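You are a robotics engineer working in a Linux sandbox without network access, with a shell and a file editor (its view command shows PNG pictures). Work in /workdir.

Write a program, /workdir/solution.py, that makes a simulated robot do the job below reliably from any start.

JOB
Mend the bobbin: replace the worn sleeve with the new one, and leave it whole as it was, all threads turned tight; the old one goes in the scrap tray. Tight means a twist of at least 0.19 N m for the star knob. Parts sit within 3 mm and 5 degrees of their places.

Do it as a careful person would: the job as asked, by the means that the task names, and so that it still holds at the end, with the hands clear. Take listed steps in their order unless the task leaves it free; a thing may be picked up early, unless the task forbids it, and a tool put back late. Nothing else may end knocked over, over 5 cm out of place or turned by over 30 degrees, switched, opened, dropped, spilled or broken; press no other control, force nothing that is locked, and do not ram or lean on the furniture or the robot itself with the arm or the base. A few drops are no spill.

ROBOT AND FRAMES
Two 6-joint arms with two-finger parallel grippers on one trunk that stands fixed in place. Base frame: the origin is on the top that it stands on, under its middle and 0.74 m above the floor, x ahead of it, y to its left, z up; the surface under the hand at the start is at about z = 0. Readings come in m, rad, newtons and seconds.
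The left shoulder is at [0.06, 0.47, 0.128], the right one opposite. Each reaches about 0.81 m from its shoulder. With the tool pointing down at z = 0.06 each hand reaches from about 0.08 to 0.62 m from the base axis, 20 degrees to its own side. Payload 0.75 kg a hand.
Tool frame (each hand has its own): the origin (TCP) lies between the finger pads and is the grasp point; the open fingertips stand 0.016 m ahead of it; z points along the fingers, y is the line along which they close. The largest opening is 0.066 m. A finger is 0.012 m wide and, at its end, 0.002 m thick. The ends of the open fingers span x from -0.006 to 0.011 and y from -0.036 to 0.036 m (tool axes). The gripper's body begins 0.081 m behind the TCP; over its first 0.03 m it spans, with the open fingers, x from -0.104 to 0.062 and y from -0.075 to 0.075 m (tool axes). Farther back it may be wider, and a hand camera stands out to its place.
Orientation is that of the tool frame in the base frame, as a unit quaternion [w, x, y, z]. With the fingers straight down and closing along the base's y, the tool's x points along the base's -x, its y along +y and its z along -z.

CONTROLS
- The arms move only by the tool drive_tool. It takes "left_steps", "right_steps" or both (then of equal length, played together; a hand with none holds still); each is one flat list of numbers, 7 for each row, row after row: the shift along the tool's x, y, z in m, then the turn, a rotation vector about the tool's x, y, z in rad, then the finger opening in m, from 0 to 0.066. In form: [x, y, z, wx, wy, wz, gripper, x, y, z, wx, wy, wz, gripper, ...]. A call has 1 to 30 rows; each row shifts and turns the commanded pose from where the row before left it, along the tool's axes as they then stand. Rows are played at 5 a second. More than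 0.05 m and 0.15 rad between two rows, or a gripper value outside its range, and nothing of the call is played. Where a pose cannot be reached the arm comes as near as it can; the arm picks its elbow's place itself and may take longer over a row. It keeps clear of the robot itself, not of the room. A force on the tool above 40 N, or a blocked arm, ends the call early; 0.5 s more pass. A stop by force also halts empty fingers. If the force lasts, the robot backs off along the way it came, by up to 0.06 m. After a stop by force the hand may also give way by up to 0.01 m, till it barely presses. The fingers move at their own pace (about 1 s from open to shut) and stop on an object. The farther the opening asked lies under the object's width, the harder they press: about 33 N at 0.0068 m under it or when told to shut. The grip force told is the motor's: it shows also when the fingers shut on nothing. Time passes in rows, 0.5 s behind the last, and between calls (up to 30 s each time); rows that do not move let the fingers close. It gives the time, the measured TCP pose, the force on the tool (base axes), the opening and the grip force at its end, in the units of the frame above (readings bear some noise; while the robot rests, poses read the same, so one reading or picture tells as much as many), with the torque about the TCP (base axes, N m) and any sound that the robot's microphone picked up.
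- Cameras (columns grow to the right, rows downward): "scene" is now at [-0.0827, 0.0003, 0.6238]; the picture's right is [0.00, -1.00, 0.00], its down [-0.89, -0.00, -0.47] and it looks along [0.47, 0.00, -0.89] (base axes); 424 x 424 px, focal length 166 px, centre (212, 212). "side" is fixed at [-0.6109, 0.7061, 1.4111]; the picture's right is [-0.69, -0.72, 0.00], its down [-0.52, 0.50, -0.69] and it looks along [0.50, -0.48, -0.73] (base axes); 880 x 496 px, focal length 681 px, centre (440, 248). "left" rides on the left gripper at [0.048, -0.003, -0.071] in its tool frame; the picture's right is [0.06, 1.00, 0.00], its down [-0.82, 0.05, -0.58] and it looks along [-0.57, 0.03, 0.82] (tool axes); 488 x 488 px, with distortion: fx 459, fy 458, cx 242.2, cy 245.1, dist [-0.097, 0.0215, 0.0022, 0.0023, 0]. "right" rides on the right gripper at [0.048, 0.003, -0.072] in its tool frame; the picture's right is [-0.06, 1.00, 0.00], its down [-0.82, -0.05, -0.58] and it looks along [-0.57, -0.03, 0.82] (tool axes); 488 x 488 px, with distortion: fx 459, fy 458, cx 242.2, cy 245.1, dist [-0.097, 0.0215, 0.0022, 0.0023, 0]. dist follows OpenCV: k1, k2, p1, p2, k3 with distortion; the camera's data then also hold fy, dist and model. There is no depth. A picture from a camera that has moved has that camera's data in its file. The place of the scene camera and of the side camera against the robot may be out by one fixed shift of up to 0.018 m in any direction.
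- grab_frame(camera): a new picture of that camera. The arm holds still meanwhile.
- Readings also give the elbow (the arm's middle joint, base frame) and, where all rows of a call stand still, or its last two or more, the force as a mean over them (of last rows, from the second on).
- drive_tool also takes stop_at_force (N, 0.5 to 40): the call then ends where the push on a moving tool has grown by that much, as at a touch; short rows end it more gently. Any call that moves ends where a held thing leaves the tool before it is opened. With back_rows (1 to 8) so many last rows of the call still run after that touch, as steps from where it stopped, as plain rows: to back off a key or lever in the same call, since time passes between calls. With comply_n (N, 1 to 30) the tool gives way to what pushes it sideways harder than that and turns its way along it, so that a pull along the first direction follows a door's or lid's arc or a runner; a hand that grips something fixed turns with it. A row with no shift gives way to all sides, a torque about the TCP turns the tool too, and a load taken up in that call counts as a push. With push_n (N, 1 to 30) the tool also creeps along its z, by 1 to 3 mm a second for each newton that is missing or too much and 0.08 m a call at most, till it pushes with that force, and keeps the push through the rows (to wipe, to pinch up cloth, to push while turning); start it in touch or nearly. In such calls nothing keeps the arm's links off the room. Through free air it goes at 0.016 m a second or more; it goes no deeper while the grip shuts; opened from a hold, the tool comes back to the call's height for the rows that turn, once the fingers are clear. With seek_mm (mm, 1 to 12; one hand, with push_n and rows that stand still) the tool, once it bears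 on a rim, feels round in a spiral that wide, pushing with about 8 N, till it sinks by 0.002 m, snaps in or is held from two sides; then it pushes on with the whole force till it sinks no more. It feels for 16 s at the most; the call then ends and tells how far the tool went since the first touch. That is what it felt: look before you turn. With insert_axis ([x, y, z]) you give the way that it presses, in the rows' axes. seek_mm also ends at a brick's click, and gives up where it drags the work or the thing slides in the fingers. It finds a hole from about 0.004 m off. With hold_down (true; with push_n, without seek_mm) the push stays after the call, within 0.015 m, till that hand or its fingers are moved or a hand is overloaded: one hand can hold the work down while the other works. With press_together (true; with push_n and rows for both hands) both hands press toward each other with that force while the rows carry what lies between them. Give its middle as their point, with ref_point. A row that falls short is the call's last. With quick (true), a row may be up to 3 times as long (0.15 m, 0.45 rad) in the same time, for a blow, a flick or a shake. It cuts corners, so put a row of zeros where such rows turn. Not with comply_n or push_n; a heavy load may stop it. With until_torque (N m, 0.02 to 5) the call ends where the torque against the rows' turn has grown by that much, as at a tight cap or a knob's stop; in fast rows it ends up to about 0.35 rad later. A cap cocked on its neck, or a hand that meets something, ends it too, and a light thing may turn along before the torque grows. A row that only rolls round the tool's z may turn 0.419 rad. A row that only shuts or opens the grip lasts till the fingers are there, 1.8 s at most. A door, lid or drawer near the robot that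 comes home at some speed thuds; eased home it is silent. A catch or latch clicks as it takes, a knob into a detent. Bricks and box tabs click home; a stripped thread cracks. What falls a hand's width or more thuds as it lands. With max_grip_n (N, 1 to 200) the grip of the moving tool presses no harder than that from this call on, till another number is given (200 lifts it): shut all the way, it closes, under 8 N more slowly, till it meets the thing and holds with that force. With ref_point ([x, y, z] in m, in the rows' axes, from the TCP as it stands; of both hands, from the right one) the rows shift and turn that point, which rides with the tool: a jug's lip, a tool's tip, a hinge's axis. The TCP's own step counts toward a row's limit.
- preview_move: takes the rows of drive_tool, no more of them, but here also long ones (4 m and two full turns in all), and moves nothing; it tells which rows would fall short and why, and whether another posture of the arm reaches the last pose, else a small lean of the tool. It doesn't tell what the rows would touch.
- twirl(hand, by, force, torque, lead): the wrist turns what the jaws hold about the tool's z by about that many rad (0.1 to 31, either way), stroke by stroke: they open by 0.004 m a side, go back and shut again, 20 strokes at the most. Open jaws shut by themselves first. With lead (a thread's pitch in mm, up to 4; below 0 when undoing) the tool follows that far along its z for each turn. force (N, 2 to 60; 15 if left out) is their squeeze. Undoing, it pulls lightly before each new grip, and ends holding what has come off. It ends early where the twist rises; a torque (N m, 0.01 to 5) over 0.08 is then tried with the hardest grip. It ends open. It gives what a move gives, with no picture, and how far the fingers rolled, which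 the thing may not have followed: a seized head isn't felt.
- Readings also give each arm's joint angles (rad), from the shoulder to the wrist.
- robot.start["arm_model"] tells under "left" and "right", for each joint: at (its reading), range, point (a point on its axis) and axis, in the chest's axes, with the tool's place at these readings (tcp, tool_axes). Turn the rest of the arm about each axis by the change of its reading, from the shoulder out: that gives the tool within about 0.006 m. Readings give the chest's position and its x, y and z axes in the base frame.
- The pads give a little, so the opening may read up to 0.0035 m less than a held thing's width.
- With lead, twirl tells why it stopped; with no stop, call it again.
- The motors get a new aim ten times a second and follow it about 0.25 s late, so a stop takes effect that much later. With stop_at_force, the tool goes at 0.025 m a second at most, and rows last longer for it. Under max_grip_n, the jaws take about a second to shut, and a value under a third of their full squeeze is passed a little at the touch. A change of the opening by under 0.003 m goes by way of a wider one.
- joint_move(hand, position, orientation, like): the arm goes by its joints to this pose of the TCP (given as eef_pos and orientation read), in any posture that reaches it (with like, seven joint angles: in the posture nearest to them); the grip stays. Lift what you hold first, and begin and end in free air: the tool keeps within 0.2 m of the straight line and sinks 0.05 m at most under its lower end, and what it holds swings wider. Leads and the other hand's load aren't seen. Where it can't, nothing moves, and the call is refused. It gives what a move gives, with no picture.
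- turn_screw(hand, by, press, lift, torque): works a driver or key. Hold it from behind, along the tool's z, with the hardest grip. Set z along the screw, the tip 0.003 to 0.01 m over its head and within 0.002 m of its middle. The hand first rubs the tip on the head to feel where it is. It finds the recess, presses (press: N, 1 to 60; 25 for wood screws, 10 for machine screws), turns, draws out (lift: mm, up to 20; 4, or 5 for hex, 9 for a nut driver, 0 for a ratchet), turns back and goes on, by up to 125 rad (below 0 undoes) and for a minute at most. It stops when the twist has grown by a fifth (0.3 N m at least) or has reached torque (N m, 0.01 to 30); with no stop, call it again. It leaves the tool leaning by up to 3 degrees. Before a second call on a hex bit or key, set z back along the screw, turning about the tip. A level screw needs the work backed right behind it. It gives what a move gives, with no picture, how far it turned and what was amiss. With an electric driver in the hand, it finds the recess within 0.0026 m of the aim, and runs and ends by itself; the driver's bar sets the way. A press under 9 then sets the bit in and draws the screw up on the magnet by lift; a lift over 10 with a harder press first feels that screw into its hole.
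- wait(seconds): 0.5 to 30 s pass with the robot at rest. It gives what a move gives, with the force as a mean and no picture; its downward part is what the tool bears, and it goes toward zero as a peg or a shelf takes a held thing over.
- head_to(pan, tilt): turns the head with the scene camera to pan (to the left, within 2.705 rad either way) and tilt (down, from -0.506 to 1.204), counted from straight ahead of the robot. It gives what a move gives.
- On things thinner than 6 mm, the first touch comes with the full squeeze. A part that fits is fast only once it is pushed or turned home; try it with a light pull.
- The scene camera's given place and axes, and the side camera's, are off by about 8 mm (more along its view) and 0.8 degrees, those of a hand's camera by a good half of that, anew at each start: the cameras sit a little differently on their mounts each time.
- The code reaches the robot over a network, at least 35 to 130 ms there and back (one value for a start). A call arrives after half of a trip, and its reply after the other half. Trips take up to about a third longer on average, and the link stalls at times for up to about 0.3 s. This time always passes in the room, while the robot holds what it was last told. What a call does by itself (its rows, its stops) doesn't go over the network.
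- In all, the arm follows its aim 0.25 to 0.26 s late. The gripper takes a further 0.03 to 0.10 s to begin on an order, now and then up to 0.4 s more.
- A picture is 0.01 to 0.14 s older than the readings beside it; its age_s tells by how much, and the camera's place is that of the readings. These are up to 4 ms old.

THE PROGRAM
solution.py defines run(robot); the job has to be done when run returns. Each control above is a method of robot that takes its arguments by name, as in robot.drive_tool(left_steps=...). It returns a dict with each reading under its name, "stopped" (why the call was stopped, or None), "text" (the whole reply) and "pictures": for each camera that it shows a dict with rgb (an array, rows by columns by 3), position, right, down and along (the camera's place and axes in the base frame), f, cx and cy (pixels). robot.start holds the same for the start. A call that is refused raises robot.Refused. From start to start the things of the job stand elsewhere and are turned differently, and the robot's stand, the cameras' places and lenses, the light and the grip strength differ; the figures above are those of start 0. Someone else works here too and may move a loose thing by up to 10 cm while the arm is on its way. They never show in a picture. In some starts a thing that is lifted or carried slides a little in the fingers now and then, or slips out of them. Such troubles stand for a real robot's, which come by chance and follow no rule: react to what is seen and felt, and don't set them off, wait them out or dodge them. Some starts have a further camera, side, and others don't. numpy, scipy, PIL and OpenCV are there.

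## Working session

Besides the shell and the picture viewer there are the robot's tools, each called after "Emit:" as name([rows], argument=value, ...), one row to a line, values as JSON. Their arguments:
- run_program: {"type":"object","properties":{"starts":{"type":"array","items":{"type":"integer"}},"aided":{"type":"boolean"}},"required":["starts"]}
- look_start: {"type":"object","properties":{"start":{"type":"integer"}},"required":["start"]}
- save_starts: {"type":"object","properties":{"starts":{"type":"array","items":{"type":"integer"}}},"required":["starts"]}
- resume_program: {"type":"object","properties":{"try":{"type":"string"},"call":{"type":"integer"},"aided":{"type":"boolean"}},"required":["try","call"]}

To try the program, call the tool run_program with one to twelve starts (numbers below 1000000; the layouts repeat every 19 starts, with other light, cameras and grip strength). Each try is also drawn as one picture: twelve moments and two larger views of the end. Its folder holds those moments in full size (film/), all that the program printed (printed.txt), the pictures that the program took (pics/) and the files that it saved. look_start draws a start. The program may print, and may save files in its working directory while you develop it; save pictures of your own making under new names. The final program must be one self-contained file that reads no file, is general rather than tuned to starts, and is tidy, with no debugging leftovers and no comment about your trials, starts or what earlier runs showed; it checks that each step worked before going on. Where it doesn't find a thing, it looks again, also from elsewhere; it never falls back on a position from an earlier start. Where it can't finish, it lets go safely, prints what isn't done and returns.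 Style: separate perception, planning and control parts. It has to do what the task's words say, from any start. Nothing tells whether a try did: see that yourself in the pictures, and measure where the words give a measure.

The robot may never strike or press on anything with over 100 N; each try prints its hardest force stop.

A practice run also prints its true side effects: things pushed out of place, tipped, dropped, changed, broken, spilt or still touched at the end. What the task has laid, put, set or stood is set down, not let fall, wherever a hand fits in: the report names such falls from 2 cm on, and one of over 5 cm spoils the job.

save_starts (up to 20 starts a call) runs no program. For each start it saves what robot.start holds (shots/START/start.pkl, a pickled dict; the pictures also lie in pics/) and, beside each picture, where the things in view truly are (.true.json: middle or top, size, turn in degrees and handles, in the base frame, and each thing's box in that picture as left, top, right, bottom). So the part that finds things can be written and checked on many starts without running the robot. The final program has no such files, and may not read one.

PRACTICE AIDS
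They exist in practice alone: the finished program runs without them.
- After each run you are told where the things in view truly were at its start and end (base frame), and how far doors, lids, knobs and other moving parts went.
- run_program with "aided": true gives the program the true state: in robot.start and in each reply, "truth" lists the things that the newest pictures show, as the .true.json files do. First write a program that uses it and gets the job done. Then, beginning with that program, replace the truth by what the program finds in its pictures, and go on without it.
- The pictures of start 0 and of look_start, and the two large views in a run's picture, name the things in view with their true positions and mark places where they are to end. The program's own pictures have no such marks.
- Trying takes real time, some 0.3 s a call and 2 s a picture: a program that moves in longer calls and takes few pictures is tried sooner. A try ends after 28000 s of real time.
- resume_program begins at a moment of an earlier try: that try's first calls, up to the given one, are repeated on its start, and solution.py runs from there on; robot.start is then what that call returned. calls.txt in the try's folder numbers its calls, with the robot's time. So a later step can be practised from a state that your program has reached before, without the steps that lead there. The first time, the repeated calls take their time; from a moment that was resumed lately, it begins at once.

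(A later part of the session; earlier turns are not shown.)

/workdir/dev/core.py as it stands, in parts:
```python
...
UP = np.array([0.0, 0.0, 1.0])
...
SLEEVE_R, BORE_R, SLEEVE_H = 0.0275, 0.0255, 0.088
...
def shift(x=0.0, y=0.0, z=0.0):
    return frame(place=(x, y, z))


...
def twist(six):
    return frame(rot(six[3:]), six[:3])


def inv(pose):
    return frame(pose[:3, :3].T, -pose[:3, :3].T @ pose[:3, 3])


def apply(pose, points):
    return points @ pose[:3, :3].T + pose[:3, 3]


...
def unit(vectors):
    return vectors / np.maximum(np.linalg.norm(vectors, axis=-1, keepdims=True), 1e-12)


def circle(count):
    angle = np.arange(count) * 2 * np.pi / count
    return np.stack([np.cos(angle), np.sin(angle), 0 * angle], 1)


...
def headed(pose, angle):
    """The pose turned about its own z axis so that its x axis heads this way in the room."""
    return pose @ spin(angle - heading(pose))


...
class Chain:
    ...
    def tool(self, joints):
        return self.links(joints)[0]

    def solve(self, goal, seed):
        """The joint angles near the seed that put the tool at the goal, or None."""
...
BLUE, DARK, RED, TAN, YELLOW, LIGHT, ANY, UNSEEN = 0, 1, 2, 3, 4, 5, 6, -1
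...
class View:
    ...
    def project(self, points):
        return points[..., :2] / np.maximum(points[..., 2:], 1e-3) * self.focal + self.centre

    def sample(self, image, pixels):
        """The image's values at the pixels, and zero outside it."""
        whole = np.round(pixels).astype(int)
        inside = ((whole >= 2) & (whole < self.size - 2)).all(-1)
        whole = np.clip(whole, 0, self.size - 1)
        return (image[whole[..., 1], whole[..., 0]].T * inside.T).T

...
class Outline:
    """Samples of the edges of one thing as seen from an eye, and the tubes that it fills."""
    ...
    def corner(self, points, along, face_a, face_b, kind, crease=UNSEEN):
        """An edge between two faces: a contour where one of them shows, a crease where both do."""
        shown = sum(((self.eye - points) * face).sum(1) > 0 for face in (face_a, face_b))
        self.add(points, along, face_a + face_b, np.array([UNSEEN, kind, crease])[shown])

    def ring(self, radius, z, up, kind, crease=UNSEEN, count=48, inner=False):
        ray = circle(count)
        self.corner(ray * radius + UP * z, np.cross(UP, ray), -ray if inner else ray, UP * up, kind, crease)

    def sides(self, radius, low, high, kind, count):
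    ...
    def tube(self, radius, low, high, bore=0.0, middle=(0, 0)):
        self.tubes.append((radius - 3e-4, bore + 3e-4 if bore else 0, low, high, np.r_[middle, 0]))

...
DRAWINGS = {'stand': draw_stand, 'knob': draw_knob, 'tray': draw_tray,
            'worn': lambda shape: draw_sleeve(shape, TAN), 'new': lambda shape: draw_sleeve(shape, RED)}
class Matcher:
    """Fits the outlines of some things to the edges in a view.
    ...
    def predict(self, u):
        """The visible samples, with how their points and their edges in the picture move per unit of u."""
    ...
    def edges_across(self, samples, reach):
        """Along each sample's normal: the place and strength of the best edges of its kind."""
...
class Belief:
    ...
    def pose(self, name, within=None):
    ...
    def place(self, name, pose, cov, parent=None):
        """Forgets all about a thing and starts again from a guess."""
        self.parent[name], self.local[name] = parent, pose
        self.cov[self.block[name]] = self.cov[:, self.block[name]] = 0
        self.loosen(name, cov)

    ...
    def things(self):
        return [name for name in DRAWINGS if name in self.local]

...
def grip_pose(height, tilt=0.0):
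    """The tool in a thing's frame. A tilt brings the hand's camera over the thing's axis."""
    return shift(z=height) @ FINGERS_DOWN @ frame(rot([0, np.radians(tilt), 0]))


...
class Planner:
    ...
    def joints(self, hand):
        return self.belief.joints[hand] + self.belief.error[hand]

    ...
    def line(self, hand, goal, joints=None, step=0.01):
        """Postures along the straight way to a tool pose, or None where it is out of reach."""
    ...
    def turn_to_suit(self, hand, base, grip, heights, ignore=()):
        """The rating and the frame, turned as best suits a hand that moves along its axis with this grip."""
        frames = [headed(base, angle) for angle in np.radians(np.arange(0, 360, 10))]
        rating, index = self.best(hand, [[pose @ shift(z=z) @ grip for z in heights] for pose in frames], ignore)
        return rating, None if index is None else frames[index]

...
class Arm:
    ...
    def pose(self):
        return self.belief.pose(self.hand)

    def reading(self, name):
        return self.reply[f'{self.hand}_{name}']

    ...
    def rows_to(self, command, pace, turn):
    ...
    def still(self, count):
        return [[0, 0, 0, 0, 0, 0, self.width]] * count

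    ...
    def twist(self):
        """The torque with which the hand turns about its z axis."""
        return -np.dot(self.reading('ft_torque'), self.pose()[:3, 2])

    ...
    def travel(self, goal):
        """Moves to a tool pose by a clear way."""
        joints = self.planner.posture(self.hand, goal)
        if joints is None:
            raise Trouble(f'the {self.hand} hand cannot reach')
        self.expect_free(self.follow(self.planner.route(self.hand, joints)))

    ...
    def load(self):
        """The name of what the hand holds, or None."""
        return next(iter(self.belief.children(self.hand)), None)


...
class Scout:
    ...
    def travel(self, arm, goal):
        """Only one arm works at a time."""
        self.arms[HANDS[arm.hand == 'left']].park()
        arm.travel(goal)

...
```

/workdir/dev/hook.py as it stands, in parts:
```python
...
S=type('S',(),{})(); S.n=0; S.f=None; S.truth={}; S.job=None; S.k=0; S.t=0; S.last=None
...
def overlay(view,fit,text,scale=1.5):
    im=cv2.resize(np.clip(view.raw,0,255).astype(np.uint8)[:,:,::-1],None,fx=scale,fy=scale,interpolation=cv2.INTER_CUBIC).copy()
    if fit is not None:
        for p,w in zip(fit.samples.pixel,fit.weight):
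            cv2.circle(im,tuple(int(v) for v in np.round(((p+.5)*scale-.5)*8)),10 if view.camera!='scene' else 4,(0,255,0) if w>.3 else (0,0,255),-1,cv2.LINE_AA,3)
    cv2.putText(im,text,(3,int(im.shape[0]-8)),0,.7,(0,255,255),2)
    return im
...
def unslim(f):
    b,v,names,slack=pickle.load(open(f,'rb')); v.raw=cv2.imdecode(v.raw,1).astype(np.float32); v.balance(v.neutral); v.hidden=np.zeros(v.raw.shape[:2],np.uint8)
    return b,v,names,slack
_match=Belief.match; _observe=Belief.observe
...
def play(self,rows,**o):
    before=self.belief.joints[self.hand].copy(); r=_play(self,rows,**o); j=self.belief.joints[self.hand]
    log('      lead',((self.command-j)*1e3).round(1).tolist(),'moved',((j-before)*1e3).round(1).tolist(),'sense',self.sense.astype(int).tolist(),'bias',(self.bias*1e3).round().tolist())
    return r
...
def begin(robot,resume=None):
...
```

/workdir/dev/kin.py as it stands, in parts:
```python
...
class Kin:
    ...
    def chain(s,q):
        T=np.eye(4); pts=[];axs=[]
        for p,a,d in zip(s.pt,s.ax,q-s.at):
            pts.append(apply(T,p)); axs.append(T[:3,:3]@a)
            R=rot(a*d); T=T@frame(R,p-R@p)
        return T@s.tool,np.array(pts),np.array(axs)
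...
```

```bash
cd /workdir; head -30 runs/017_start1/calls.txt | cut -c1-200; awk '/^\[[0-9]+\]/{c=$1" "$3; F=$0; sub(/.* F /,"F ",F); sub(/ T .*/,"",F)} /lead \[/{print c, $0}' runs/017_start1/log.txt | sed -E 's/ +/ /g' | awk -F'[][]' '$2>=150 && $2<=200' | cut -c1-200
```

```text
1 2.3 s drive_tool
2 8.8 s drive_tool
3 9.6 s joint_move
4 12.4 s drive_tool
5 12.5 s grab_frame
6 14.5 s drive_tool
7 14.6 s grab_frame
8 21.5 s drive_tool
9 28.1 s drive_tool
10 28.9 s joint_move
11 31.5 s drive_tool
12 31.6 s grab_frame
13 33.6 s drive_tool
14 33.7 s grab_frame
15 34.0 s grab_frame
16 41.5 s drive_tool
17 43.3 s drive_tool
18 43.4 s grab_frame
19 50.9 s drive_tool
20 51.9 s drive_tool
21 52.0 s grab_frame
22 59.3 s drive_tool
23 65.5 s drive_tool
24 65.6 s grab_frame
25 68.9 s drive_tool
26 69.0 s grab_frame
27 70.9 s drive_tool
28 72.7 s drive_tool
29 73.9 s drive_tool
30 74.0 s grab_frame
[151] right lead [0.2, -4.6, -5.1, 2.8, 2.2, -2.5] moved [-1.6, 0.1, 8.3, 10.0, -6.0, -13.9] sense [1, 1, 1, 1, -1, -1] bias [-2.0, -12.0, -5.0, 9.0, -0.0, -13.0]
[153] right lead [-1.2, -24.6, -17.8, 5.3, 6.2, -4.2] moved [1.0, -43.2, -34.0, -35.2, 68.9, 55.8] sense [1, -1, -1, -1, 1, 1] bias [-2.0, -12.0, -5.0, 9.0, -0.0, -13.0]
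[157] right lead [1.2, -27.5, -5.3, -3.6, -2.1, -1.2] moved [13.1, 50.8, -520.5, -916.9, 165.9, -4147.7] sense [1, -1, 1, -1, -1, 1] bias [-3.0, -16.0, -13.0, 7.0, 3.0, -6.0]
[159] right lead [2.4, -27.1, -4.8, -3.4, -3.4, -2.2] moved [1.2, -4.2, 53.0, -19.1, -45.1, 21.0] sense [1, -1, 1, -1, -1, 1] bias [-1.0, -19.0, -10.0, -2.0, 1.0, -3.0]
[161] right lead [0.2, -2.3, -12.0, 1.3, 2.8, -3.5] moved [3.5, -4.3, 62.8, -15.8, -61.0, 24.5] sense [1, 1, 1, -1, -1, 1] bias [0.0, -18.0, -10.0, -1.0, -0.0, -4.0]
[162] right lead [-2.5, -8.9, -14.4, -0.7, -0.1, -3.5] moved [-3.6, 13.4, -14.7, 10.7, 15.0, -4.3] sense [-1, 1, -1, 1, 1, -1] bias [-2.0, -11.0, -17.0, 3.0, 6.0, -5.0]
[163] right lead [2.2, -30.9, -7.2, -6.0, -0.9, 0.7] moved [0.7, -2.6, 10.3, -4.7, -14.0, 1.8] sense [1, -1, 1, -1, -1, 1] bias [-0.0, -18.0, -9.0, -3.0, -3.0, -2.0]
[164] right lead [2.2, -32.9, -16.6, -4.5, -0.4, 1.5] moved [0.7, -2.1, -3.3, -2.9, 10.5, 0.4] sense [1, -1, -1, -1, 1, 1] bias [0.0, -22.0, -12.0, -4.0, 2.0, -1.0]
[166] right lead [3.0, -33.0, -6.1, -5.4, -9.8, 4.3] moved [-0.2, -3.3, 3.4, 0.2, -3.4, 0.7] sense [1, -1, 1, -1, -1, 1] bias [0.0, -24.0, -12.0, -2.0, -3.0, 0.0]
[167] right lead [1.9, -7.2, 1.2, 0.5, 6.5, 6.0] moved [1.8, -1.7, 37.5, -17.0, -67.3, 20.6] sense [1, 1, 1, -1, -1, 1] bias [1.0, -24.0, -11.0, -3.0, -7.0, 3.0]
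[169] right lead [1.8, -30.7, -4.1, -3.4, -1.6, 5.5] moved [-3.6, -35.2, 92.0, -28.1, -99.6, 41.6] sense [-1, -1, 1, -1, -1, 1] bias [1.0, -24.0, -11.0, -3.0, -7.0, 3.0]
[171] right lead [7.8, -14.1, 4.5, -0.0, 0.6, 10.4] moved [5.6, -24.0, 103.9, -91.7, -139.3, 95.2] sense [1, -1, 1, -1, -1, 1] bias [1.0, -24.0, -11.0, -3.0, -7.0, 3.0]
[173] right lead [6.5, -16.3, 4.6, 4.5, -4.3, 3.0] moved [11.9, -37.0, 113.8, -174.7, -143.1, 180.0] sense [1, -1, 1, -1, -1, 1] bias [1.0, -24.0, -11.0, -3.0, -7.0, 3.0]
[175] left lead [-3.8, -13.9, 9.0, 2.0, -9.8, -4.4] moved [0.6, -4.7, -5.7, -2.2, 4.4, 1.5] sense [-1, -1, -1, -1, 1, -1] bias [-1.0, -10.0, 8.0, 2.0, -8.0, -1.0]
[177] right lead [2.2, -29.1, -0.3, -7.5, -4.4, 3.7] moved [19.8, -53.7, 12.7, -85.8, -6.8, 68.2] sense [1, -1, 1, -1, -1, 1] bias [1.0, -24.0, -11.0, -3.0, -7.0, 3.0]
[179] right lead [0.8, -31.9, -14.7, 0.4, 0.3, -9.9] moved [2.2, -22.4, -35.8, 43.3, 43.3, -53.2] sense [1, -1, -1, 1, 1, -1] bias [1.0, -24.0, -11.0, -3.0, -7.0, 3.0]
[181] right lead [2.9, -6.2, -17.6, -4.6, 5.3, -3.0] moved [60.5, 53.0, -99.8, -119.5, 210.5, 241.9] sense [1, 1, -1, -1, 1, 1] bias [1.0, -24.0, -11.0, -3.0, -7.0, 3.0]
[183] right lead [3.0, -6.1, -1.0, -8.7, -3.4, 1.1] moved [0.9, 15.3, 33.3, -27.5, -21.6, 34.8] sense [1, 1, 1, -1, -1, 1] bias [1.0, -15.0, -13.0, -3.0, 2.0, -5.0]
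[184] right lead [3.0, -5.9, -0.1, -10.1, -2.7, 4.4] moved [0.1, -0.1, 5.8, -2.6, -3.3, 0.7] sense [1, 1, 1, -1, -1, 1] bias [1.0, -15.0, -6.0, -7.0, -0.0, -0.0]
[186] right lead [-2.0, -7.9, 6.3, -16.9, -8.4, 13.7] moved [0.1, 13.3, 39.0, -33.4, -33.4, 49.4] sense [-1, 1, 1, -1, -1, 1] bias [1.0, -15.0, -5.0, -8.0, 0.0, 3.0]
[188] right lead [-2.7, -27.4, 2.7, -12.1, -6.3, 7.4] moved [-0.8, -2.4, 13.0, -11.3, -9.5, 15.1] sense [-1, -1, 1, -1, -1, 1] bias [0.0, -17.0, 1.0, -15.0, -5.0, 12.0]
[189] right lead [-2.0, -6.6, -1.4, -4.1, -4.2, -1.1] moved [-1.5, 11.7, 33.1, -41.0, -30.6, 55.9] sense [-1, 1, 1, -1, -1, 1] bias [-1.0, -18.0, -2.0, -10.0, -3.0, 6.0]
[191] right lead [4.0, -4.9, 0.8, -11.4, -3.3, 6.3] moved [0.5, 24.3, 48.4, -76.6, -42.8, 96.7] sense [1, 1, 1, -1, -1, 1] bias [-1.0, -18.0, -2.0, -10.0, -3.0, 6.0]
[193] right lead [3.5, -3.5, 2.0, -18.8, -3.3, 16.3] moved [2.0, 32.7, 46.8, -92.8, -40.3, 112.1] sense [1, 1, 1, -1, -1, 1] bias [-1.0, -18.0, -2.0, -10.0, -3.0, 6.0]
[195] right lead [2.6, -3.6, 2.8, -16.3, -6.6, 14.7] moved [1.5, 29.8, 35.1, -90.7, -27.2, 107.2] sense [1, 1, 1, -1, -1, 1] bias [-1.0, -18.0, -2.0, -10.0, -3.0, 6.0]
[197] right lead [1.2, -2.6, -5.0, 5.1, -3.6, -2.2] moved [2.1, 21.2, 28.2, -85.1, -17.1, 90.5] sense [1, 1, 1, -1, -1, 1] bias [-1.0, -18.0, -2.0, -10.0, -3.0, 6.0]
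[199] right lead [1.2, -2.9, -3.3, 2.0, -5.6, 1.9] moved [0.7, -0.8, 2.0, -3.5, 3.4, 3.2] sense [1, 1, 1, -1, -1, 1] bias [-1.0, -18.0, -2.0, -10.0, -3.0, 6.0]
[200] right lead [-0.2, -27.4, -14.2, -9.2, 3.3, 2.5] moved [1.4, -81.7, -55.5, 165.9, 54.1, -209.2] sense [1, -1, -1, 1, 1, -1] bias [-1.0, -18.0, -2.0, -10.0, -3.0, 6.0]
```

```bash
cd /workdir; grep "checkpoint" runs/017_start1/log.txt; cat > solution.py <<'EOF'
import sys; sys.path.insert(0,'/workdir/dev')
from hook import *
def run(robot):
    job=begin(robot,'/workdir/runs/017_start1/ck_05_fit_the_new_sleeve.pkl'); b=job.belief; P=job.planner
    arm=job.arms['right']
    goal=headed(b.pose('stand'),2.0)@shift(z=0.24)@grip_pose(0,15)
    job.scout.travel(arm,goal)
    rec=[]
    def go(d,rows=1,still=0):
        r=[]
        for k in range(rows): r+=arm.rows_to(arm.command+d/rows,1,1)
        arm.play(r+arm.still(still))
        rec.append((arm.command.copy(),b.joints['right'].copy(),np.array(arm.reading('joint angles'))[arm.chain.moving],np.array(arm.reading('force')),rows))
    d=np.array([1,2,1.5,1,1,1])*1e-3
    for s,n in ((1,18),(-1,26),(1,26)):
        for k in range(n): go(d*s)
    for rows in (1,2,4,8):
        for s in (-1,1,-1,1): go(d*s*18,rows,2)
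    for rows in (1,2,4,8):
        for s in (-1,-1,1,1): go(d*s*18,rows,2)
    pickle.dump(rec,open('rec.pkl','wb'))
EOF
```

```text
=== checkpoint 01_survey_the_table at call 0 t=0
=== checkpoint 02_unscrew_the_star_knob at call 15 t=33.6
=== checkpoint 03_put_the_star_knob_aside at call 83 t=190.3
=== checkpoint 04_put_the_worn_sleeve_in_the_tray at call 92 t=207.2
=== checkpoint 05_fit_the_new_sleeve at call 127 t=261.8
=== checkpoint 06_fit_the_new_sleeve at call 176 t=376.4
=== checkpoint 07_put_the_star_knob_back at call 201 t=413.1
=== checkpoint 08_tighten_the_star_knob at call 238 t=489.6
```

Emit:
resume_program(try="017_start1", call=127, aided=true)

```text
start 1: the program crashed; ended at 276 s after 3 calls; force stops 0; side effects: none; picture: runs/018_start1/film.png
truly, at the start (base frame, m): new sleeve middle [0.103, -0.019, 0.044], turned -13.0 degrees; star knob middle [0.265, 0.02, 0.135], turned -90.0 degrees; worn sleeve middle [0.265, 0.02, 0.074], turned -90.0 degrees; drum scrap top [0.265, 0.25, 0.004], turned -87.0 degrees; bobbin stand middle [0.265, 0.02, 0.067], turned -90.0 degrees; scrap tray middle [0.265, 0.25, 0.018], turned -87.0 degrees; leaflet middle [0.371, -0.333, 0.133], turned -90.0 degrees
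truly, at the end (base frame, m): new sleeve middle [0.103, -0.019, 0.044], turned -13.0 degrees; star knob middle [0.134, 0.093, 0.016], turned 101.0 degrees; worn sleeve middle [0.266, 0.251, 0.048], turned -62.0 degrees; drum scrap top [0.265, 0.25, 0.004], turned -87.0 degrees; leaflet middle [0.371, -0.333, 0.133], turned -90.0 degrees; scrap tray middle [0.265, 0.25, 0.018], turned -87.0 degrees
Traceback (most recent call last):
  File "solution.py", line 7, in run
    job.scout.travel(arm,goal)
    ~~~~~~~~~~~~~~~~^^^^^^^^^^
  File "/workdir/dev/core.py", line 1173, in travel
    arm.travel(goal)
    ~~~~~~~~~~^^^^^^
  File "/workdir/dev/hook.py", line 117, in w
    r=fn(self,*a,**k)
  File "/workdir/dev/core.py", line 1120, in travel
    raise Trouble(f'the {self.hand} hand cannot reach')
core.Trouble: the right hand cannot reach
```

```bash
cd /workdir; sed -i "s|    goal=headed.*|    goal=P.turn_to_suit('right',b.pose('stand'),grip_pose(0,25),(0.23,))[1]@grip_pose(0.23,25)|" solution.py
```

```text
(no output)
```

Emit:
resume_program(try="017_start1", call=127, aided=true)

```text
start 1: the program ran to its end; ended at 407 s after 108 calls; force stops 0; side effects: none; picture: runs/019_start1/film.png
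truly, at the start (base frame, m): new sleeve middle [0.103, -0.019, 0.044], turned -13.0 degrees; star knob middle [0.265, 0.02, 0.135], turned -90.0 degrees; worn sleeve middle [0.265, 0.02, 0.074], turned -90.0 degrees; drum scrap top [0.265, 0.25, 0.004], turned -87.0 degrees; bobbin stand middle [0.265, 0.02, 0.067], turned -90.0 degrees; scrap tray middle [0.265, 0.25, 0.018], turned -87.0 degrees; leaflet middle [0.371, -0.333, 0.133], turned -90.0 degrees
truly, at the end (base frame, m): new sleeve middle [0.103, -0.019, 0.044], turned -13.0 degrees; star knob middle [0.134, 0.093, 0.016], turned 101.0 degrees; worn sleeve middle [0.266, 0.251, 0.048], turned -62.0 degrees; drum scrap top [0.265, 0.25, 0.004], turned -87.0 degrees; bobbin stand middle [0.265, 0.019, 0.067], turned -90.0 degrees; scrap tray middle [0.265, 0.25, 0.018], turned -87.0 degrees; leaflet middle [0.371, -0.333, 0.133], turned -90.0 degrees
```

```bash
cd /workdir; cat > /tmp/p.py <<'EOF'
import pickle,numpy as np,cv2
rec=pickle.load(open('runs/019_start1/rec.pkl','rb'))
C,J,R=(np.array([r[k] for r in rec])*1e3 for k in range(3))
W,H=640,300; im=np.full((H*3,W*2,3),255,np.uint8)
for j in range(6):
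    ox,oy=W*(j%2),H*(j//2); c=C[:,j]; lo,hi=min(c.min(),J[:,j].min())-3,max(c.max(),J[:,j].max())+3
    P=lambda i,v:(int(ox+10+i*6),int(oy+H-(v-lo)/(hi-lo)*H))
    for v in range(int(lo//10*10),int(hi),10): cv2.line(im,P(0,v),P(103,v),(225,225,225),1) if v>lo else 0
    for a,col in ((c,(0,0,0)),(J[:,j],(0,0,255)),(R[:,j],(255,120,0))):
        for i in range(len(a)):
            cv2.circle(im,P(i,a[i]),2,col,-1)
            if i: cv2.line(im,P(i-1,a[i-1]),P(i,a[i]),col,1)
    cv2.putText(im,f'j{j+1}',(ox+5,oy+20),0,.7,(0,0,0),2)
cv2.imwrite('pics/m.png',im)
np.set_printoptions(precision=1,suppress=True,linewidth=200)
print(R[0]); 
for i in range(70,len(rec)): print(rec[i][4],np.sign(C[i]-C[i-1])[0],C[i]-J[i],C[i]-R[i])
EOF
python3 /tmp/p.py
```

```text
[1038.  504.  942.  405. 1573. 1944.]
1 -1.0 [ -2.9 -36.6 -10.1   4.9  -4.1  -2.8] [ -2.1 -35.3 -12.2   4.5  -3.9  -3.5]
1 1.0 [ 2.  -8.  -1.1  6.5  2.3  3.2] [ 1.9 -6.3 -1.2  6.5  2.1  3.5]
1 -1.0 [ -1.8 -34.9  -6.    4.6  -3.7  -4.6] [ -2.1 -33.3  -7.2   6.5  -3.9  -5.5]
1 1.0 [  0.8   0.4 -12.6   6.7   8.    2. ] [ -0.1   2.7 -15.2   6.5  11.1   3.5]
2 -1.0 [  0.5 -34.  -16.6   1.   -3.8  -0.5] [  0.9 -32.3 -19.2   0.5  -1.9  -0.5]
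2 1.0 [ 1.5 -7.  -0.6  6.3  5.1  3. ] [-0.1 -6.3 -1.2  6.5  4.1  1.5]
2 -1.0 [ -2.9 -39.4  -7.6  -0.7  -8.1  -3.9] [ -4.1 -37.3  -9.2   0.5  -6.9  -5.5]
2 1.0 [ 3.  -5.7 -2.5  6.6  3.5  2.4] [ 1.9 -6.3 -3.2  6.5  2.1  1.5]
4 -1.0 [ -3.4 -37.   -5.4   3.1  -5.8  -6.4] [ -4.1 -35.3  -7.2   2.5  -4.9  -7.5]
4 1.0 [ 0.6 -4.7 -5.2  6.7  3.1  4.9] [ 1.9 -4.3 -3.2  6.5  1.1  3.5]
4 -1.0 [ -5.5 -39.9  -8.5   3.4  -5.6  -5.4] [ -6.1 -39.3  -9.2   2.5  -6.9  -5.5]
4 1.0 [-0.3 -5.  -3.4  8.5  6.1  4.5] [-0.1 -4.3 -5.2  8.5  6.1  3.5]
8 -1.0 [ -5.7 -36.   -6.4   1.2  -3.   -8.3] [ -6.1 -33.3 -11.2   0.5   0.1  -7.5]
8 1.0 [ 2.8 -7.9 -4.   5.1 -1.   2. ] [ 1.9 -6.3 -8.2  6.5  2.1  0.5]
8 -1.0 [ -3.7 -33.9 -16.9   1.2  -2.3  -2.5] [ -4.1 -35.3 -14.2   0.5  -4.9  -3.5]
8 1.0 [ 2.1 -6.5 -0.8  6.5  2.1  5.7] [ 1.9 -6.3 -1.2  8.5  2.1  5.5]
1 -1.0 [ -2.3 -38.8 -14.3   1.6  -8.5  -1.9] [ -2.1 -37.3 -16.2   0.5  -6.9  -2.5]
1 -1.0 [ -5.5 -30.3 -26.7   4.2   2.5  -5.3] [ -5.1 -27.3 -31.2   3.5   5.1  -4.5]
1 1.0 [-3.1 -8.8 -2.  11.4  7.6 -2.8] [-2.1 -7.3 -2.2  9.5  7.1 -2.5]
1 1.0 [  1.6  -1.7 -12.2   6.9   9.6   1.8] [  1.9  -1.3 -13.2   6.5  11.1   1.5]
2 -1.0 [ -0.7 -36.9 -12.6   1.3  -6.2  -2.5] [ -0.1 -35.3 -14.2   2.5  -4.9  -3.5]
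2 -1.0 [ -1.4 -41.9   1.5   1.3 -14.8  -6.3] [ -1.1 -40.3  -1.2   2.5 -14.9  -6.5]
2 1.0 [  1.6 -12.8  11.2   6.6  -4.6  -3.7] [  0.9 -12.3  11.8   7.5  -4.9  -5.5]
2 1.0 [ -3.1 -16.9  17.3   7.2  -6.4  -4.8] [ -3.1 -17.3  17.8   8.5  -5.9  -6.5]
4 -1.0 [ -6.7 -33.4 -15.2   3.6  -2.7  -7.8] [ -7.1 -33.3 -14.2   4.5  -3.9  -7.5]
4 -1.0 [ -4.3 -33.  -17.7   5.6  -4.5  -2. ] [ -5.1 -31.3 -20.2   3.5  -3.9  -0.5]
4 1.0 [ 2.3 -2.  -5.7  3.6  5.2  6.4] [ 0.9 -0.3 -7.2  4.5  5.1  4.5]
4 1.0 [ 4.1 -1.8 -7.1  6.2  9.5  5. ] [ 3.9 -1.3 -8.2  4.5  9.1  5.5]
8 -1.0 [ -4.4 -30.6 -17.6   1.2  -0.1  -5.2] [ -4.1 -28.3 -19.2   0.5   2.1  -5.5]
8 -1.0 [ -4.9 -37.9  -5.    5.1  -7.8  -3. ] [ -5.1 -34.3 -10.2   5.5  -5.9  -2.5]
8 1.0 [ 3.2 -4.8 -8.8  4.6 -1.1  5.5] [  2.9  -2.3 -11.2   4.5   0.1   4.5]
8 1.0 [  1.4 -10.9   3.    8.9  -1.9  -0.2] [  1.9 -10.3   0.8   8.5   1.1   0.5]
```

View /workdir/pics/m.png

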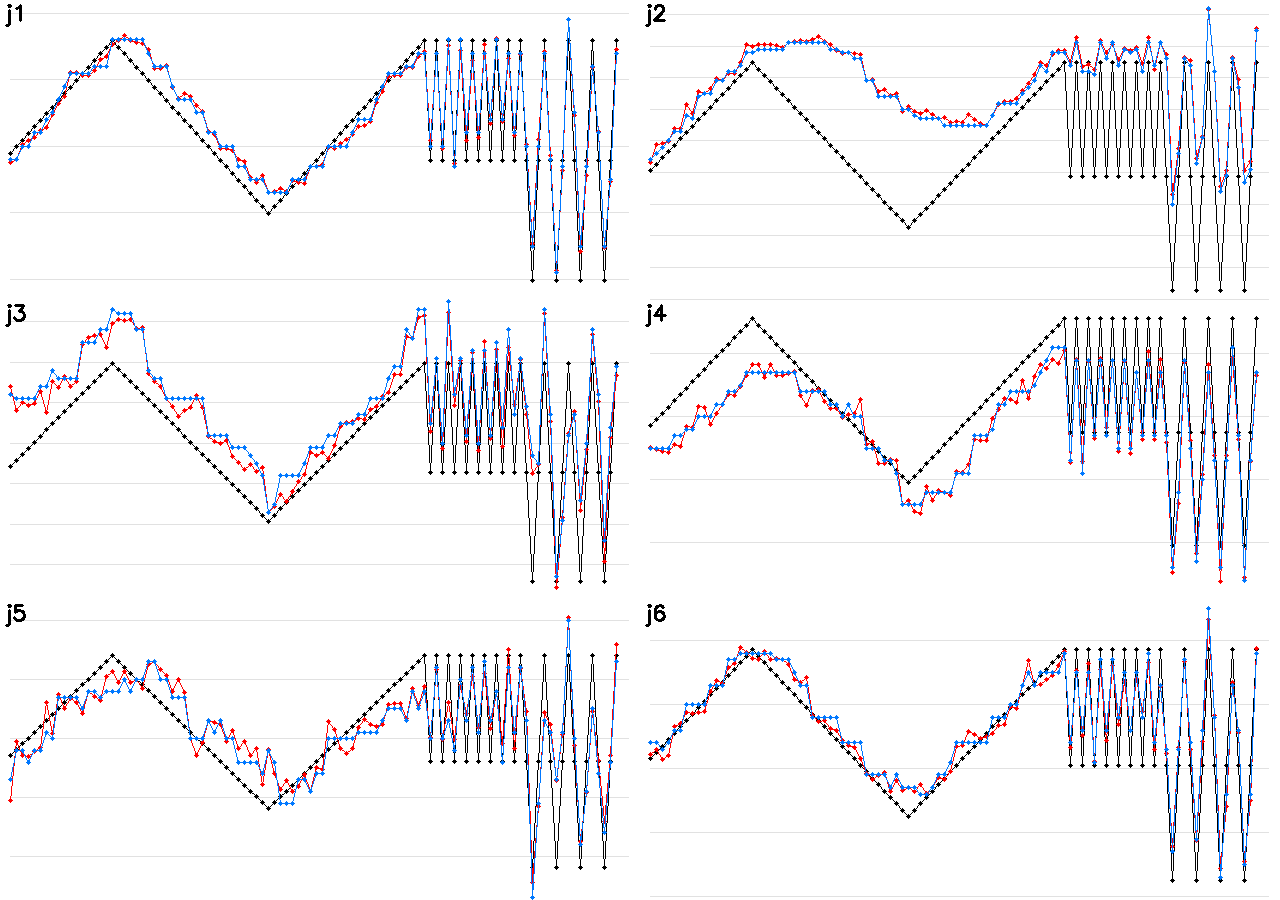

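```bash
cd /workdir; cat > solution.py <<'EOF'
import sys; sys.path.insert(0,'/workdir/dev')
from hook import *
def run(robot):
    job=begin(robot,'/workdir/runs/017_start1/ck_05_fit_the_new_sleeve.pkl'); b=job.belief; P=job.planner
    arm=job.arms['right']
    goal=P.turn_to_suit('right',b.pose('stand'),grip_pose(0,25),(0.23,))[1]@grip_pose(0.23,25)
    job.scout.travel(arm,goal)
    rec=[]
    def go(tag,dz,rows=1,still=0,**o):
        r=[]
        for k in range(rows):
            c=arm.chain.solve(shift(z=dz/rows)@arm.chain.tool(arm.command),arm.command); r+=arm.rows_to(c,1,1)
        arm.play(r+arm.still(still),**o)
        rec.append((tag,arm.chain.tool(arm.command)[:3,3],np.array(arm.reading('eef_pos')),arm.command.copy(),np.array(arm.reading('joint angles'))[arm.chain.moving]))
    for tag,dz,rows,still,n,o in (('.1',1e-4,1,0,20,{}),('.5',5e-4,1,0,20,{}),('2',2e-3,1,0,20,{}),('2x4',2e-3,4,0,20,{}),('2s',2e-3,1,2,20,{}),('2x20',2e-3,20,0,20,{}),('2f',2e-3,1,0,20,dict(stop_at_force=30))):
        go('up',0.25-arm.chain.tool(arm.command)[2,3],4); go('dn',-0.02,4)
        for k in range(n): go(tag,-dz,rows,still,**o)
    pickle.dump(rec,open('rec.pkl','wb'))
EOF
cat > /tmp/p.py <<'EOF'
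import pickle,numpy as np,glob
rec=pickle.load(open(sorted(glob.glob('runs/*/rec.pkl'))[-1],'rb'))
np.set_printoptions(precision=1,suppress=True,linewidth=220)
for tag in dict.fromkeys(r[0] for r in rec):
    E=np.array([r[2]-r[1] for r in rec if r[0]==tag])*1e3
    print(tag,'sd',E.std(0),'step sd',np.diff(E,axis=0).std(0)); print(E.T)
EOF
```

```text
(no output)
```

Emit:
resume_program(try="017_start1", call=127, aided=true)

```text
start 1: the program ran to its end; ended at 523 s after 160 calls; force stops 0; side effects: none; picture: runs/020_start1/film.png
truly, at the start (base frame, m): new sleeve middle [0.103, -0.019, 0.044], turned -13.0 degrees; star knob middle [0.265, 0.02, 0.135], turned -90.0 degrees; worn sleeve middle [0.265, 0.02, 0.074], turned -90.0 degrees; drum scrap top [0.265, 0.25, 0.004], turned -87.0 degrees; bobbin stand middle [0.265, 0.02, 0.067], turned -90.0 degrees; scrap tray middle [0.265, 0.25, 0.018], turned -87.0 degrees; leaflet middle [0.371, -0.333, 0.133], turned -90.0 degrees
truly, at the end (base frame, m): new sleeve middle [0.103, -0.019, 0.044], turned -13.0 degrees; star knob middle [0.134, 0.093, 0.016], turned 101.0 degrees; worn sleeve middle [0.266, 0.251, 0.048], turned -62.0 degrees; drum scrap top [0.265, 0.25, 0.004], turned -87.0 degrees; bobbin stand middle [0.265, 0.019, 0.067], turned -90.0 degrees; scrap tray middle [0.265, 0.25, 0.018], turned -87.0 degrees; leaflet middle [0.371, -0.333, 0.133], turned -90.0 degrees
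```

```bash
cd /workdir; python3 /tmp/p.py
```

```text
up sd [4.6 4.8 1.3] step sd [3.4 4.4 1.9]
[[  0.3   0.1  -0.4  -1.1  -3.   -4.  -13.9]
 [ -1.   -0.5   0.2   0.9   1.5   1.6  14. ]
 [ -8.1  -8.3  -8.7  -8.3 -11.2 -10.   -6.7]]
dn sd [4.7 4.8 2.2] step sd [3.8 4.4 2.2]
[[  1.3   0.9   0.4  -0.5  -2.4  -2.5 -13.2]
 [  0.3   1.3   1.4   1.8   2.7   3.1  15.4]
 [ -7.5  -8.2 -12.3 -12.4 -14.1 -10.8 -11.2]]
.1 sd [0.1 0.1 0.7] step sd [0.1 0.1 0.4]
[[  1.3   1.2   0.9   0.9   0.8   0.9   0.9   0.9   0.9   0.9   0.9   0.8   0.9   0.9   0.8   1.    0.9   0.9   0.9   0.9]
 [  0.3   0.3   0.6   0.6   0.6   0.6   0.6   0.5   0.5   0.5   0.5   0.5   0.6   0.6   0.6   0.4   0.4   0.4   0.4   0.4]
 [ -7.7  -7.8  -9.5  -9.6  -9.7  -9.6  -9.6  -9.6  -9.6  -9.6  -9.5  -9.5  -9.4  -9.4  -9.4 -10.4 -10.4 -10.3 -10.3 -10.2]]
.5 sd [0.1 0.2 1.2] step sd [0.1 0.2 1. ]
[[  0.9   0.9   0.8   0.8   0.8   0.8   0.7   0.8   0.8   0.8   0.7   0.9   0.9   0.8   0.5   0.5   0.7   0.8   0.7   0.7]
 [  1.4   0.9   1.1   1.1   1.    0.9   0.8   0.8   0.8   0.8   0.8   1.1   1.    1.    0.6   0.6   1.1   1.3   1.3   1.3]
 [ -7.9 -10.2 -10.3  -9.9  -9.4 -11.4 -11.  -12.3 -11.8 -11.3 -10.8 -10.7 -10.3 -10.6 -13.2 -12.6 -12.7 -12.2 -11.8 -11.4]]
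2 sd [0.2 0.4 1. ] step sd [0.2 0.3 1.1]
[[  0.6   0.8   0.6   0.7   0.6   0.8   0.7   0.5   0.7   0.6   0.9   0.9   0.7   1.    1.    0.8   0.5   0.7   0.4   0.6]
 [  1.4   2.    1.7   1.5   1.4   1.5   1.3   1.3   1.4   1.4   1.6   1.1   0.7   1.2   1.3   1.1   0.4   0.7   0.6   1. ]
 [-12.1 -11.6 -13.  -14.1 -14.1 -14.  -14.4 -15.3 -14.1 -14.1 -13.2 -14.5 -16.1 -14.  -13.5 -13.9 -15.5 -14.3 -14.7 -13. ]]
2x4 sd [0.4 0.2 1.1] step sd [0.3 0.3 1.1]
[[ -0.6  -0.6  -0.5  -0.6  -0.4  -0.4  -0.6  -0.6  -0.4  -0.3  -0.9  -0.6  -0.5  -0.8  -0.5  -0.9  -0.7  -1.2  -1.3  -1.9]
 [  1.6   1.9   1.8   1.6   2.1   1.6   1.6   1.6   1.7   1.7   1.6   1.8   1.8   1.7   2.3   1.5   1.7   1.6   1.3   1.1]
 [-14.3 -13.5 -12.1 -15.3 -15.7 -15.4 -15.  -15.4 -15.3 -15.7 -15.4 -15.4 -15.7 -16.1 -14.1 -16.  -15.9 -15.9 -17.  -16.9]]
2s sd [0.3 0.5 1.1] step sd [0.2 0.4 1.2]
[[ -2.6  -2.8  -2.4  -1.8  -1.8  -2.2  -2.2  -2.2  -2.3  -2.3  -2.2  -2.3  -2.1  -1.8  -2.1  -2.2  -2.4  -2.1  -2.   -1.7]
 [  2.6   2.1   2.6   3.    3.3   2.3   2.6   2.7   2.4   2.1   1.9   1.7   1.9   1.9   2.1   1.5   1.5   1.5   1.2   1.7]
 [-13.8 -16.1 -15.1 -14.1 -13.8 -16.6 -15.8 -16.2 -16.7 -17.1 -16.2 -17.7 -16.8 -16.3 -16.  -16.2 -16.1 -16.4 -16.3 -14.2]]
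2x20 sd [3.3 3.2 2.6] step sd [0.4 0.4 0.6]
[[ -3.   -2.7  -3.3  -4.1  -4.8  -5.4  -5.8  -5.8  -6.4  -6.8  -8.   -8.1  -8.9  -9.1 -10.6 -11.1 -11.9 -12.1 -12.8 -13.1]
 [  2.8   3.1   3.8   4.2   5.2   5.6   6.1   6.5   7.3   7.3   8.1   8.    9.3   9.8  10.1  10.6  11.4  11.7  13.   13.5]
 [-13.5 -12.6 -13.  -11.7 -10.2  -9.6  -9.8  -8.7  -8.2  -8.4  -8.5  -7.8  -7.6  -6.7  -7.3  -6.9  -6.3  -5.8  -4.7  -4.3]]
2f sd [0.2 0.3 1.6] step sd [0.2 0.3 1.2]
[[-13.1 -13.  -12.9 -12.6 -13.  -12.8 -13.1 -13.  -13.  -13.  -12.7 -12.7 -12.7 -12.9 -12.7 -12.6 -12.4 -12.6 -12.6 -12.6]
 [ 15.9  15.6  15.7  15.8  15.4  15.2  15.   15.3  15.4  14.9  15.4  15.1  15.2  14.8  15.1  15.1  15.2  14.7  14.7  14.8]
 [-12.3 -13.6 -12.9 -12.9 -14.8 -16.1 -17.4 -16.5 -16.6 -16.6 -15.  -17.2 -17.2 -17.9 -15.8 -15.9 -14.9 -16.4 -15.6 -15.4]]
```

```bash
cd /workdir; python3 - <<'EOF'
import sys,glob; sys.path.insert(0,'dev')
import hook; from hook import *
ims=[]
for f in [glob.glob('runs/017_start2/fit/219_*knob.pkl')[0],glob.glob('runs/017_start2/fit/246_*_knob.pkl')[0],sorted(glob.glob('runs/017_start2/fit/18[5-9]_*_knob.pkl'))[0],sorted(glob.glob('runs/017_start2/fit/0[2-3]*stand+knob+worn.pkl'))[-1]]:
    b,v,names,slack=unslim(f); fit=hook._match(b,v,names,slack)
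    c=v.project(apply(b.pose('knob',v.camera+' eye'),UP*0.02)); r=int(0.036*459/apply(b.pose('knob',v.camera+' eye'),UP*0.02)[2])
    s=600/(2*r); v.raw=255*(v.raw/255)**0.7
    im=overlay(v,fit,'',s); im=cv2.copyMakeBorder(im,600,600,600,600,0); x,y=(c*s+600).astype(int); ims.append(im[y-300:y+300,x-300:x+300])
cv2.imwrite('pics/m.png',np.vstack([np.hstack(ims[:2]),np.hstack(ims[2:])]))
EOF
```

```text
(no output)
```

View /workdir/pics/m.png

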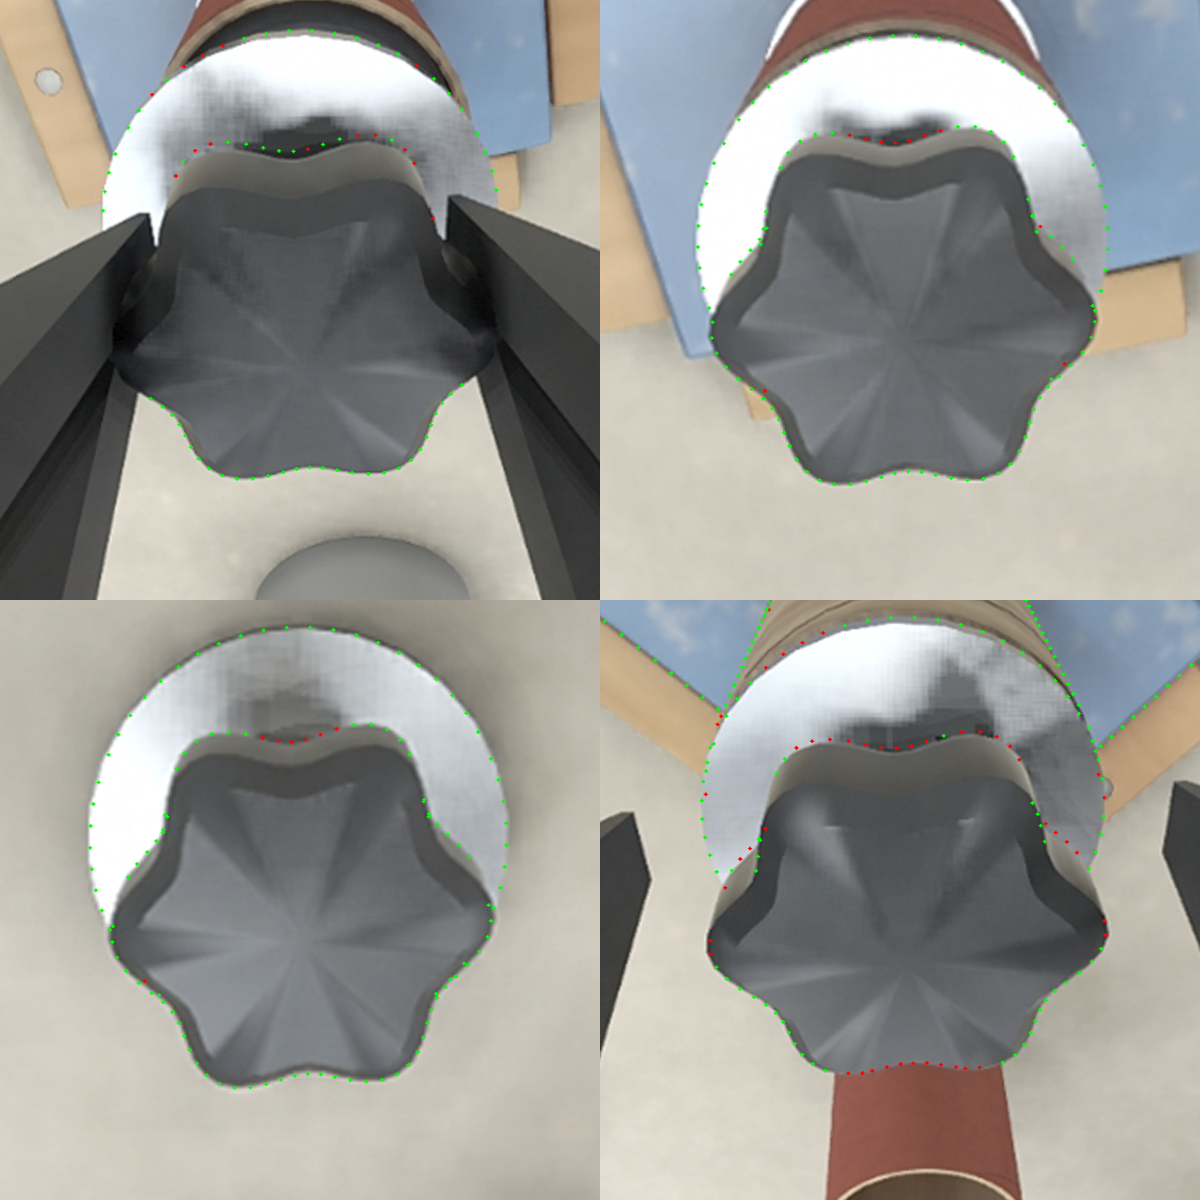

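```bash
cd /workdir; cat > dev/cal7.py <<'EOF'
import sys,glob,random; sys.path.insert(0,'/workdir/dev')
import hook; from hook import *
from scipy.spatial import cKDTree
random.seed(1); fs=[]
for r in ['016_start0']+[f'017_start{i}' for i in range(1,7)]:
    g=lambda p: sorted(glob.glob(f'runs/{r}/fit/*_{p}.pkl'))
    fs+=g('stand+knob+worn')[1:6:2]+g('stand+knob+new')[-1:]+random.sample(g('knob'),7)+g('new')[2:14:4]+g('worn')[-8:-2:4]+g('stand+new')[:1]+g('stand+worn')[1:6:4]
D=[unslim(f) for f in fs]; print(len(D))
P=dict(fr=0.0269,fh=0.0031,fr0=0.0269,fz0=0.0,sr=0.0198,sl=0.0018,sf=0.0179,se=0.0294,kh=0.0321,tr=0.017,tl=0.00154,R=0.0275,H=0.088,Rt=0.0275,Ht=0.088,B=0.0255,Hb=0.088,B0=0.0255,Z0=0.0)
def mk(P):
    def knob(shape):
        shape.ring(P['fr'],P['fh'],1,ANY,LIGHT,count=60)
        shape.ring(P['fr0'],P['fz0'],-1,ANY,count=60)
        ray=circle(72); angle=np.arctan2(ray[:,1:2],ray[:,:1]); radius=P['sr']+P['sl']*np.cos(6*angle)
        along=unit(np.cross(UP,ray)*radius-ray*6*P['sl']*np.sin(6*angle)); outward=np.cross(along,UP); bevel=unit(outward+UP)
        shape.corner(ray*radius+UP*P['sf'],along,outward,-UP,ANY)
        shape.corner(ray*radius+UP*P['se'],along,outward,bevel,DARK,DARK)
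        shape.corner(ray*(P['tr']+P['tl']*np.cos(6*angle))+UP*P['kh'],along,bevel,UP,DARK)
        shape.tube(P['fr0'],P['fz0']+1e-4,P['fh']-1e-4); shape.tube(P['sr']-P['sl'],P['sf'],P['se'])
        for lobe in circle(6): shape.tube(0.0063,P['sf'],P['se'],middle=lobe[:2]*(P['sr']+P['sl']-0.0063))
    def sleeve(shape,kind):
        shape.sides(P['R'],0,SLEEVE_H,kind,22)
        shape.ring(P['R'],0,-1,kind,ANY if kind==RED else UNSEEN); shape.ring(P['Rt'],P['Ht'],1,ANY,ANY if kind==RED else UNSEEN)
        shape.ring(P['B0'],P['Z0'],-1,ANY,LIGHT,inner=True); shape.ring(P['B'],P['Hb'],1,ANY,LIGHT,inner=True)
        shape.tube(min(P['R'],P['Rt']),max(P['Z0'],0)+2e-4,min(P['Ht'],P['Hb'])-2e-4,max(P['B'],P['B0']))
    return {'knob':knob,'worn':lambda s:sleeve(s,TAN),'new':lambda s:sleeve(s,RED)}
P0=dict(P); keys=[k for k in P if k!='H']
class M(Matcher):
    def likely_starts(s,*a): return []
    def fit(s):
        f=Matcher.fit(s); S.m=s; return f
core.Matcher=M
for it in range(5):
    core.DRAWINGS.update(mk(P)); H=np.eye(len(keys))/5e-4**2; g=np.array([P0[k]-P[k] for k in keys])/5e-4**2; sup={}
    for b,v,names,slack in D:
        fit=hook._match(b,v,names,slack*(9 if len(names)>1 else 60)); m=S.m
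        if not fit or fit.support<0.45: continue
        sup.setdefault('+'.join(names),[]).append(fit.support)
        s=m.predict(fit.u); place,strength=m.edges_across(s,5); pull=strength*np.exp(-0.5*(place/1.2)**2); w=pull.max(1); r=place[np.arange(len(w)),pull.argmax(1)]
        slope=s.normal*v.focal/s.point[:,2:]; slope=np.c_[slope,-(slope*s.point[:,:2]).sum(1)/s.point[:,2]]
        B=np.zeros((len(w),len(keys))); tw=(m.basis@fit.u).reshape(-1,6)
        for i,n in enumerate(names):
            if n=='stand': continue
            pose=m.things[n][0]@twist(tw[i])
            def pts(P):
                o=Outline(inv(pose)[:3,3]); mk(P)[n](o); return apply(pose,np.concatenate([e[0] for e in o.edges]))
            p0=pts(P); own=s.owner==i; idx=cKDTree(p0).query(s.point[own])[1]
            for j,k in enumerate(keys): B[own,j]=((pts({**P,k:P[k]+1e-5})-p0)[idx]*slope[own]).sum(1)/1e-5
        w=w/2.4**2; A=s.rates; AA=np.linalg.inv(A.T@(A*w[:,None])+np.eye(A.shape[1])); BA=B.T@(A*w[:,None])
        H+=B.T@(B*w[:,None])-BA@AA@BA.T; g+=B.T@(w*r)-BA@AA@(A.T@(w*r)-fit.u)
    step=np.linalg.solve(H,g); sd=np.sqrt(np.diag(np.linalg.inv(H)))
    print({k:round(float(np.mean(x)),3) for k,x in sup.items()})
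    for k,d in zip(keys,step): P[k]+=1.3*d
    print(' '.join(f'{k}={P[k]*1e3:.2f}({e*1e3:.2f})' for k,e in zip(keys,sd)),flush=True)
EOF
export OMP_NUM_THREADS=1 OPENBLAS_NUM_THREADS=1; time python3 dev/cal7.py
```

```text
128
{'stand+knob+worn': 0.696, 'stand+knob+new': 0.702, 'knob': 0.632, 'new': 0.732, 'worn': 0.79, 'stand+new': 0.748, 'stand+worn': 0.724}
fr=27.12(0.05) fh=3.06(0.23) fr0=26.87(0.07) fz0=-0.76(0.28) sr=20.03(0.04) sl=1.89(0.02) sf=18.47(0.22) se=29.31(0.19) kh=32.23(0.34) tr=17.17(0.36) tl=1.67(0.08) R=27.39(0.06) Rt=27.40(0.07) Ht=88.85(0.25) B=25.63(0.06) Hb=88.03(0.25) B0=25.68(0.08) Z0=0.01(0.47)
{'stand+knob+worn': 0.74, 'stand+knob+new': 0.745, 'knob': 0.663, 'new': 0.765, 'worn': 0.818, 'stand+new': 0.75, 'stand+worn': 0.735}
fr=27.10(0.05) fh=2.87(0.23) fr0=26.83(0.07) fz0=-0.56(0.28) sr=20.03(0.04) sl=1.91(0.01) sf=19.10(0.21) se=29.06(0.19) kh=32.08(0.33) tr=17.05(0.36) tl=1.65(0.07) R=27.44(0.05) Rt=27.41(0.06) Ht=88.76(0.25) B=25.61(0.06) Hb=88.05(0.25) B0=25.67(0.08) Z0=-0.01(0.47)
{'stand+knob+worn': 0.754, 'stand+knob+new': 0.775, 'knob': 0.705, 'new': 0.766, 'worn': 0.821, 'stand+new': 0.751, 'stand+worn': 0.734}
fr=27.13(0.05) fh=2.65(0.23) fr0=26.89(0.07) fz0=0.01(0.28) sr=20.08(0.04) sl=1.91(0.01) sf=19.31(0.21) se=28.82(0.19) kh=31.96(0.33) tr=16.98(0.36) tl=1.67(0.07) R=27.45(0.05) Rt=27.39(0.06) Ht=88.91(0.25) B=25.61(0.06) Hb=88.15(0.25) B0=25.68(0.08) Z0=0.01(0.47)
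{'stand+knob+worn': 0.768, 'stand+knob+new': 0.8, 'knob': 0.716, 'new': 0.766, 'worn': 0.821, 'stand+new': 0.75, 'stand+worn': 0.733}
fr=27.15(0.05) fh=2.44(0.23) fr0=26.99(0.07) fz0=0.85(0.28) sr=20.12(0.04) sl=1.92(0.01) sf=19.20(0.21) se=28.62(0.19) kh=31.86(0.33) tr=16.90(0.36) tl=1.66(0.07) R=27.48(0.05) Rt=27.39(0.06) Ht=88.92(0.25) B=25.61(0.06) Hb=88.15(0.25) B0=25.68(0.08) Z0=0.01(0.47)
{'stand+knob+worn': 0.799, 'stand+knob+new': 0.812, 'knob': 0.74, 'new': 0.766, 'worn': 0.82, 'stand+new': 0.751, 'stand+worn': 0.733}
fr=27.21(0.05) fh=2.15(0.23) fr0=27.15(0.07) fz0=1.80(0.27) sr=20.15(0.04) sl=1.93(0.01) sf=19.03(0.21) se=28.40(0.19) kh=31.72(0.33) tr=16.82(0.36) tl=1.66(0.07) R=27.49(0.05) Rt=27.40(0.06) Ht=88.91(0.25) B=25.62(0.06) Hb=88.13(0.25) B0=25.68(0.08) Z0=0.01(0.47)
real	0m31.797s
user	0m31.220s
sys	0m0.504s
```

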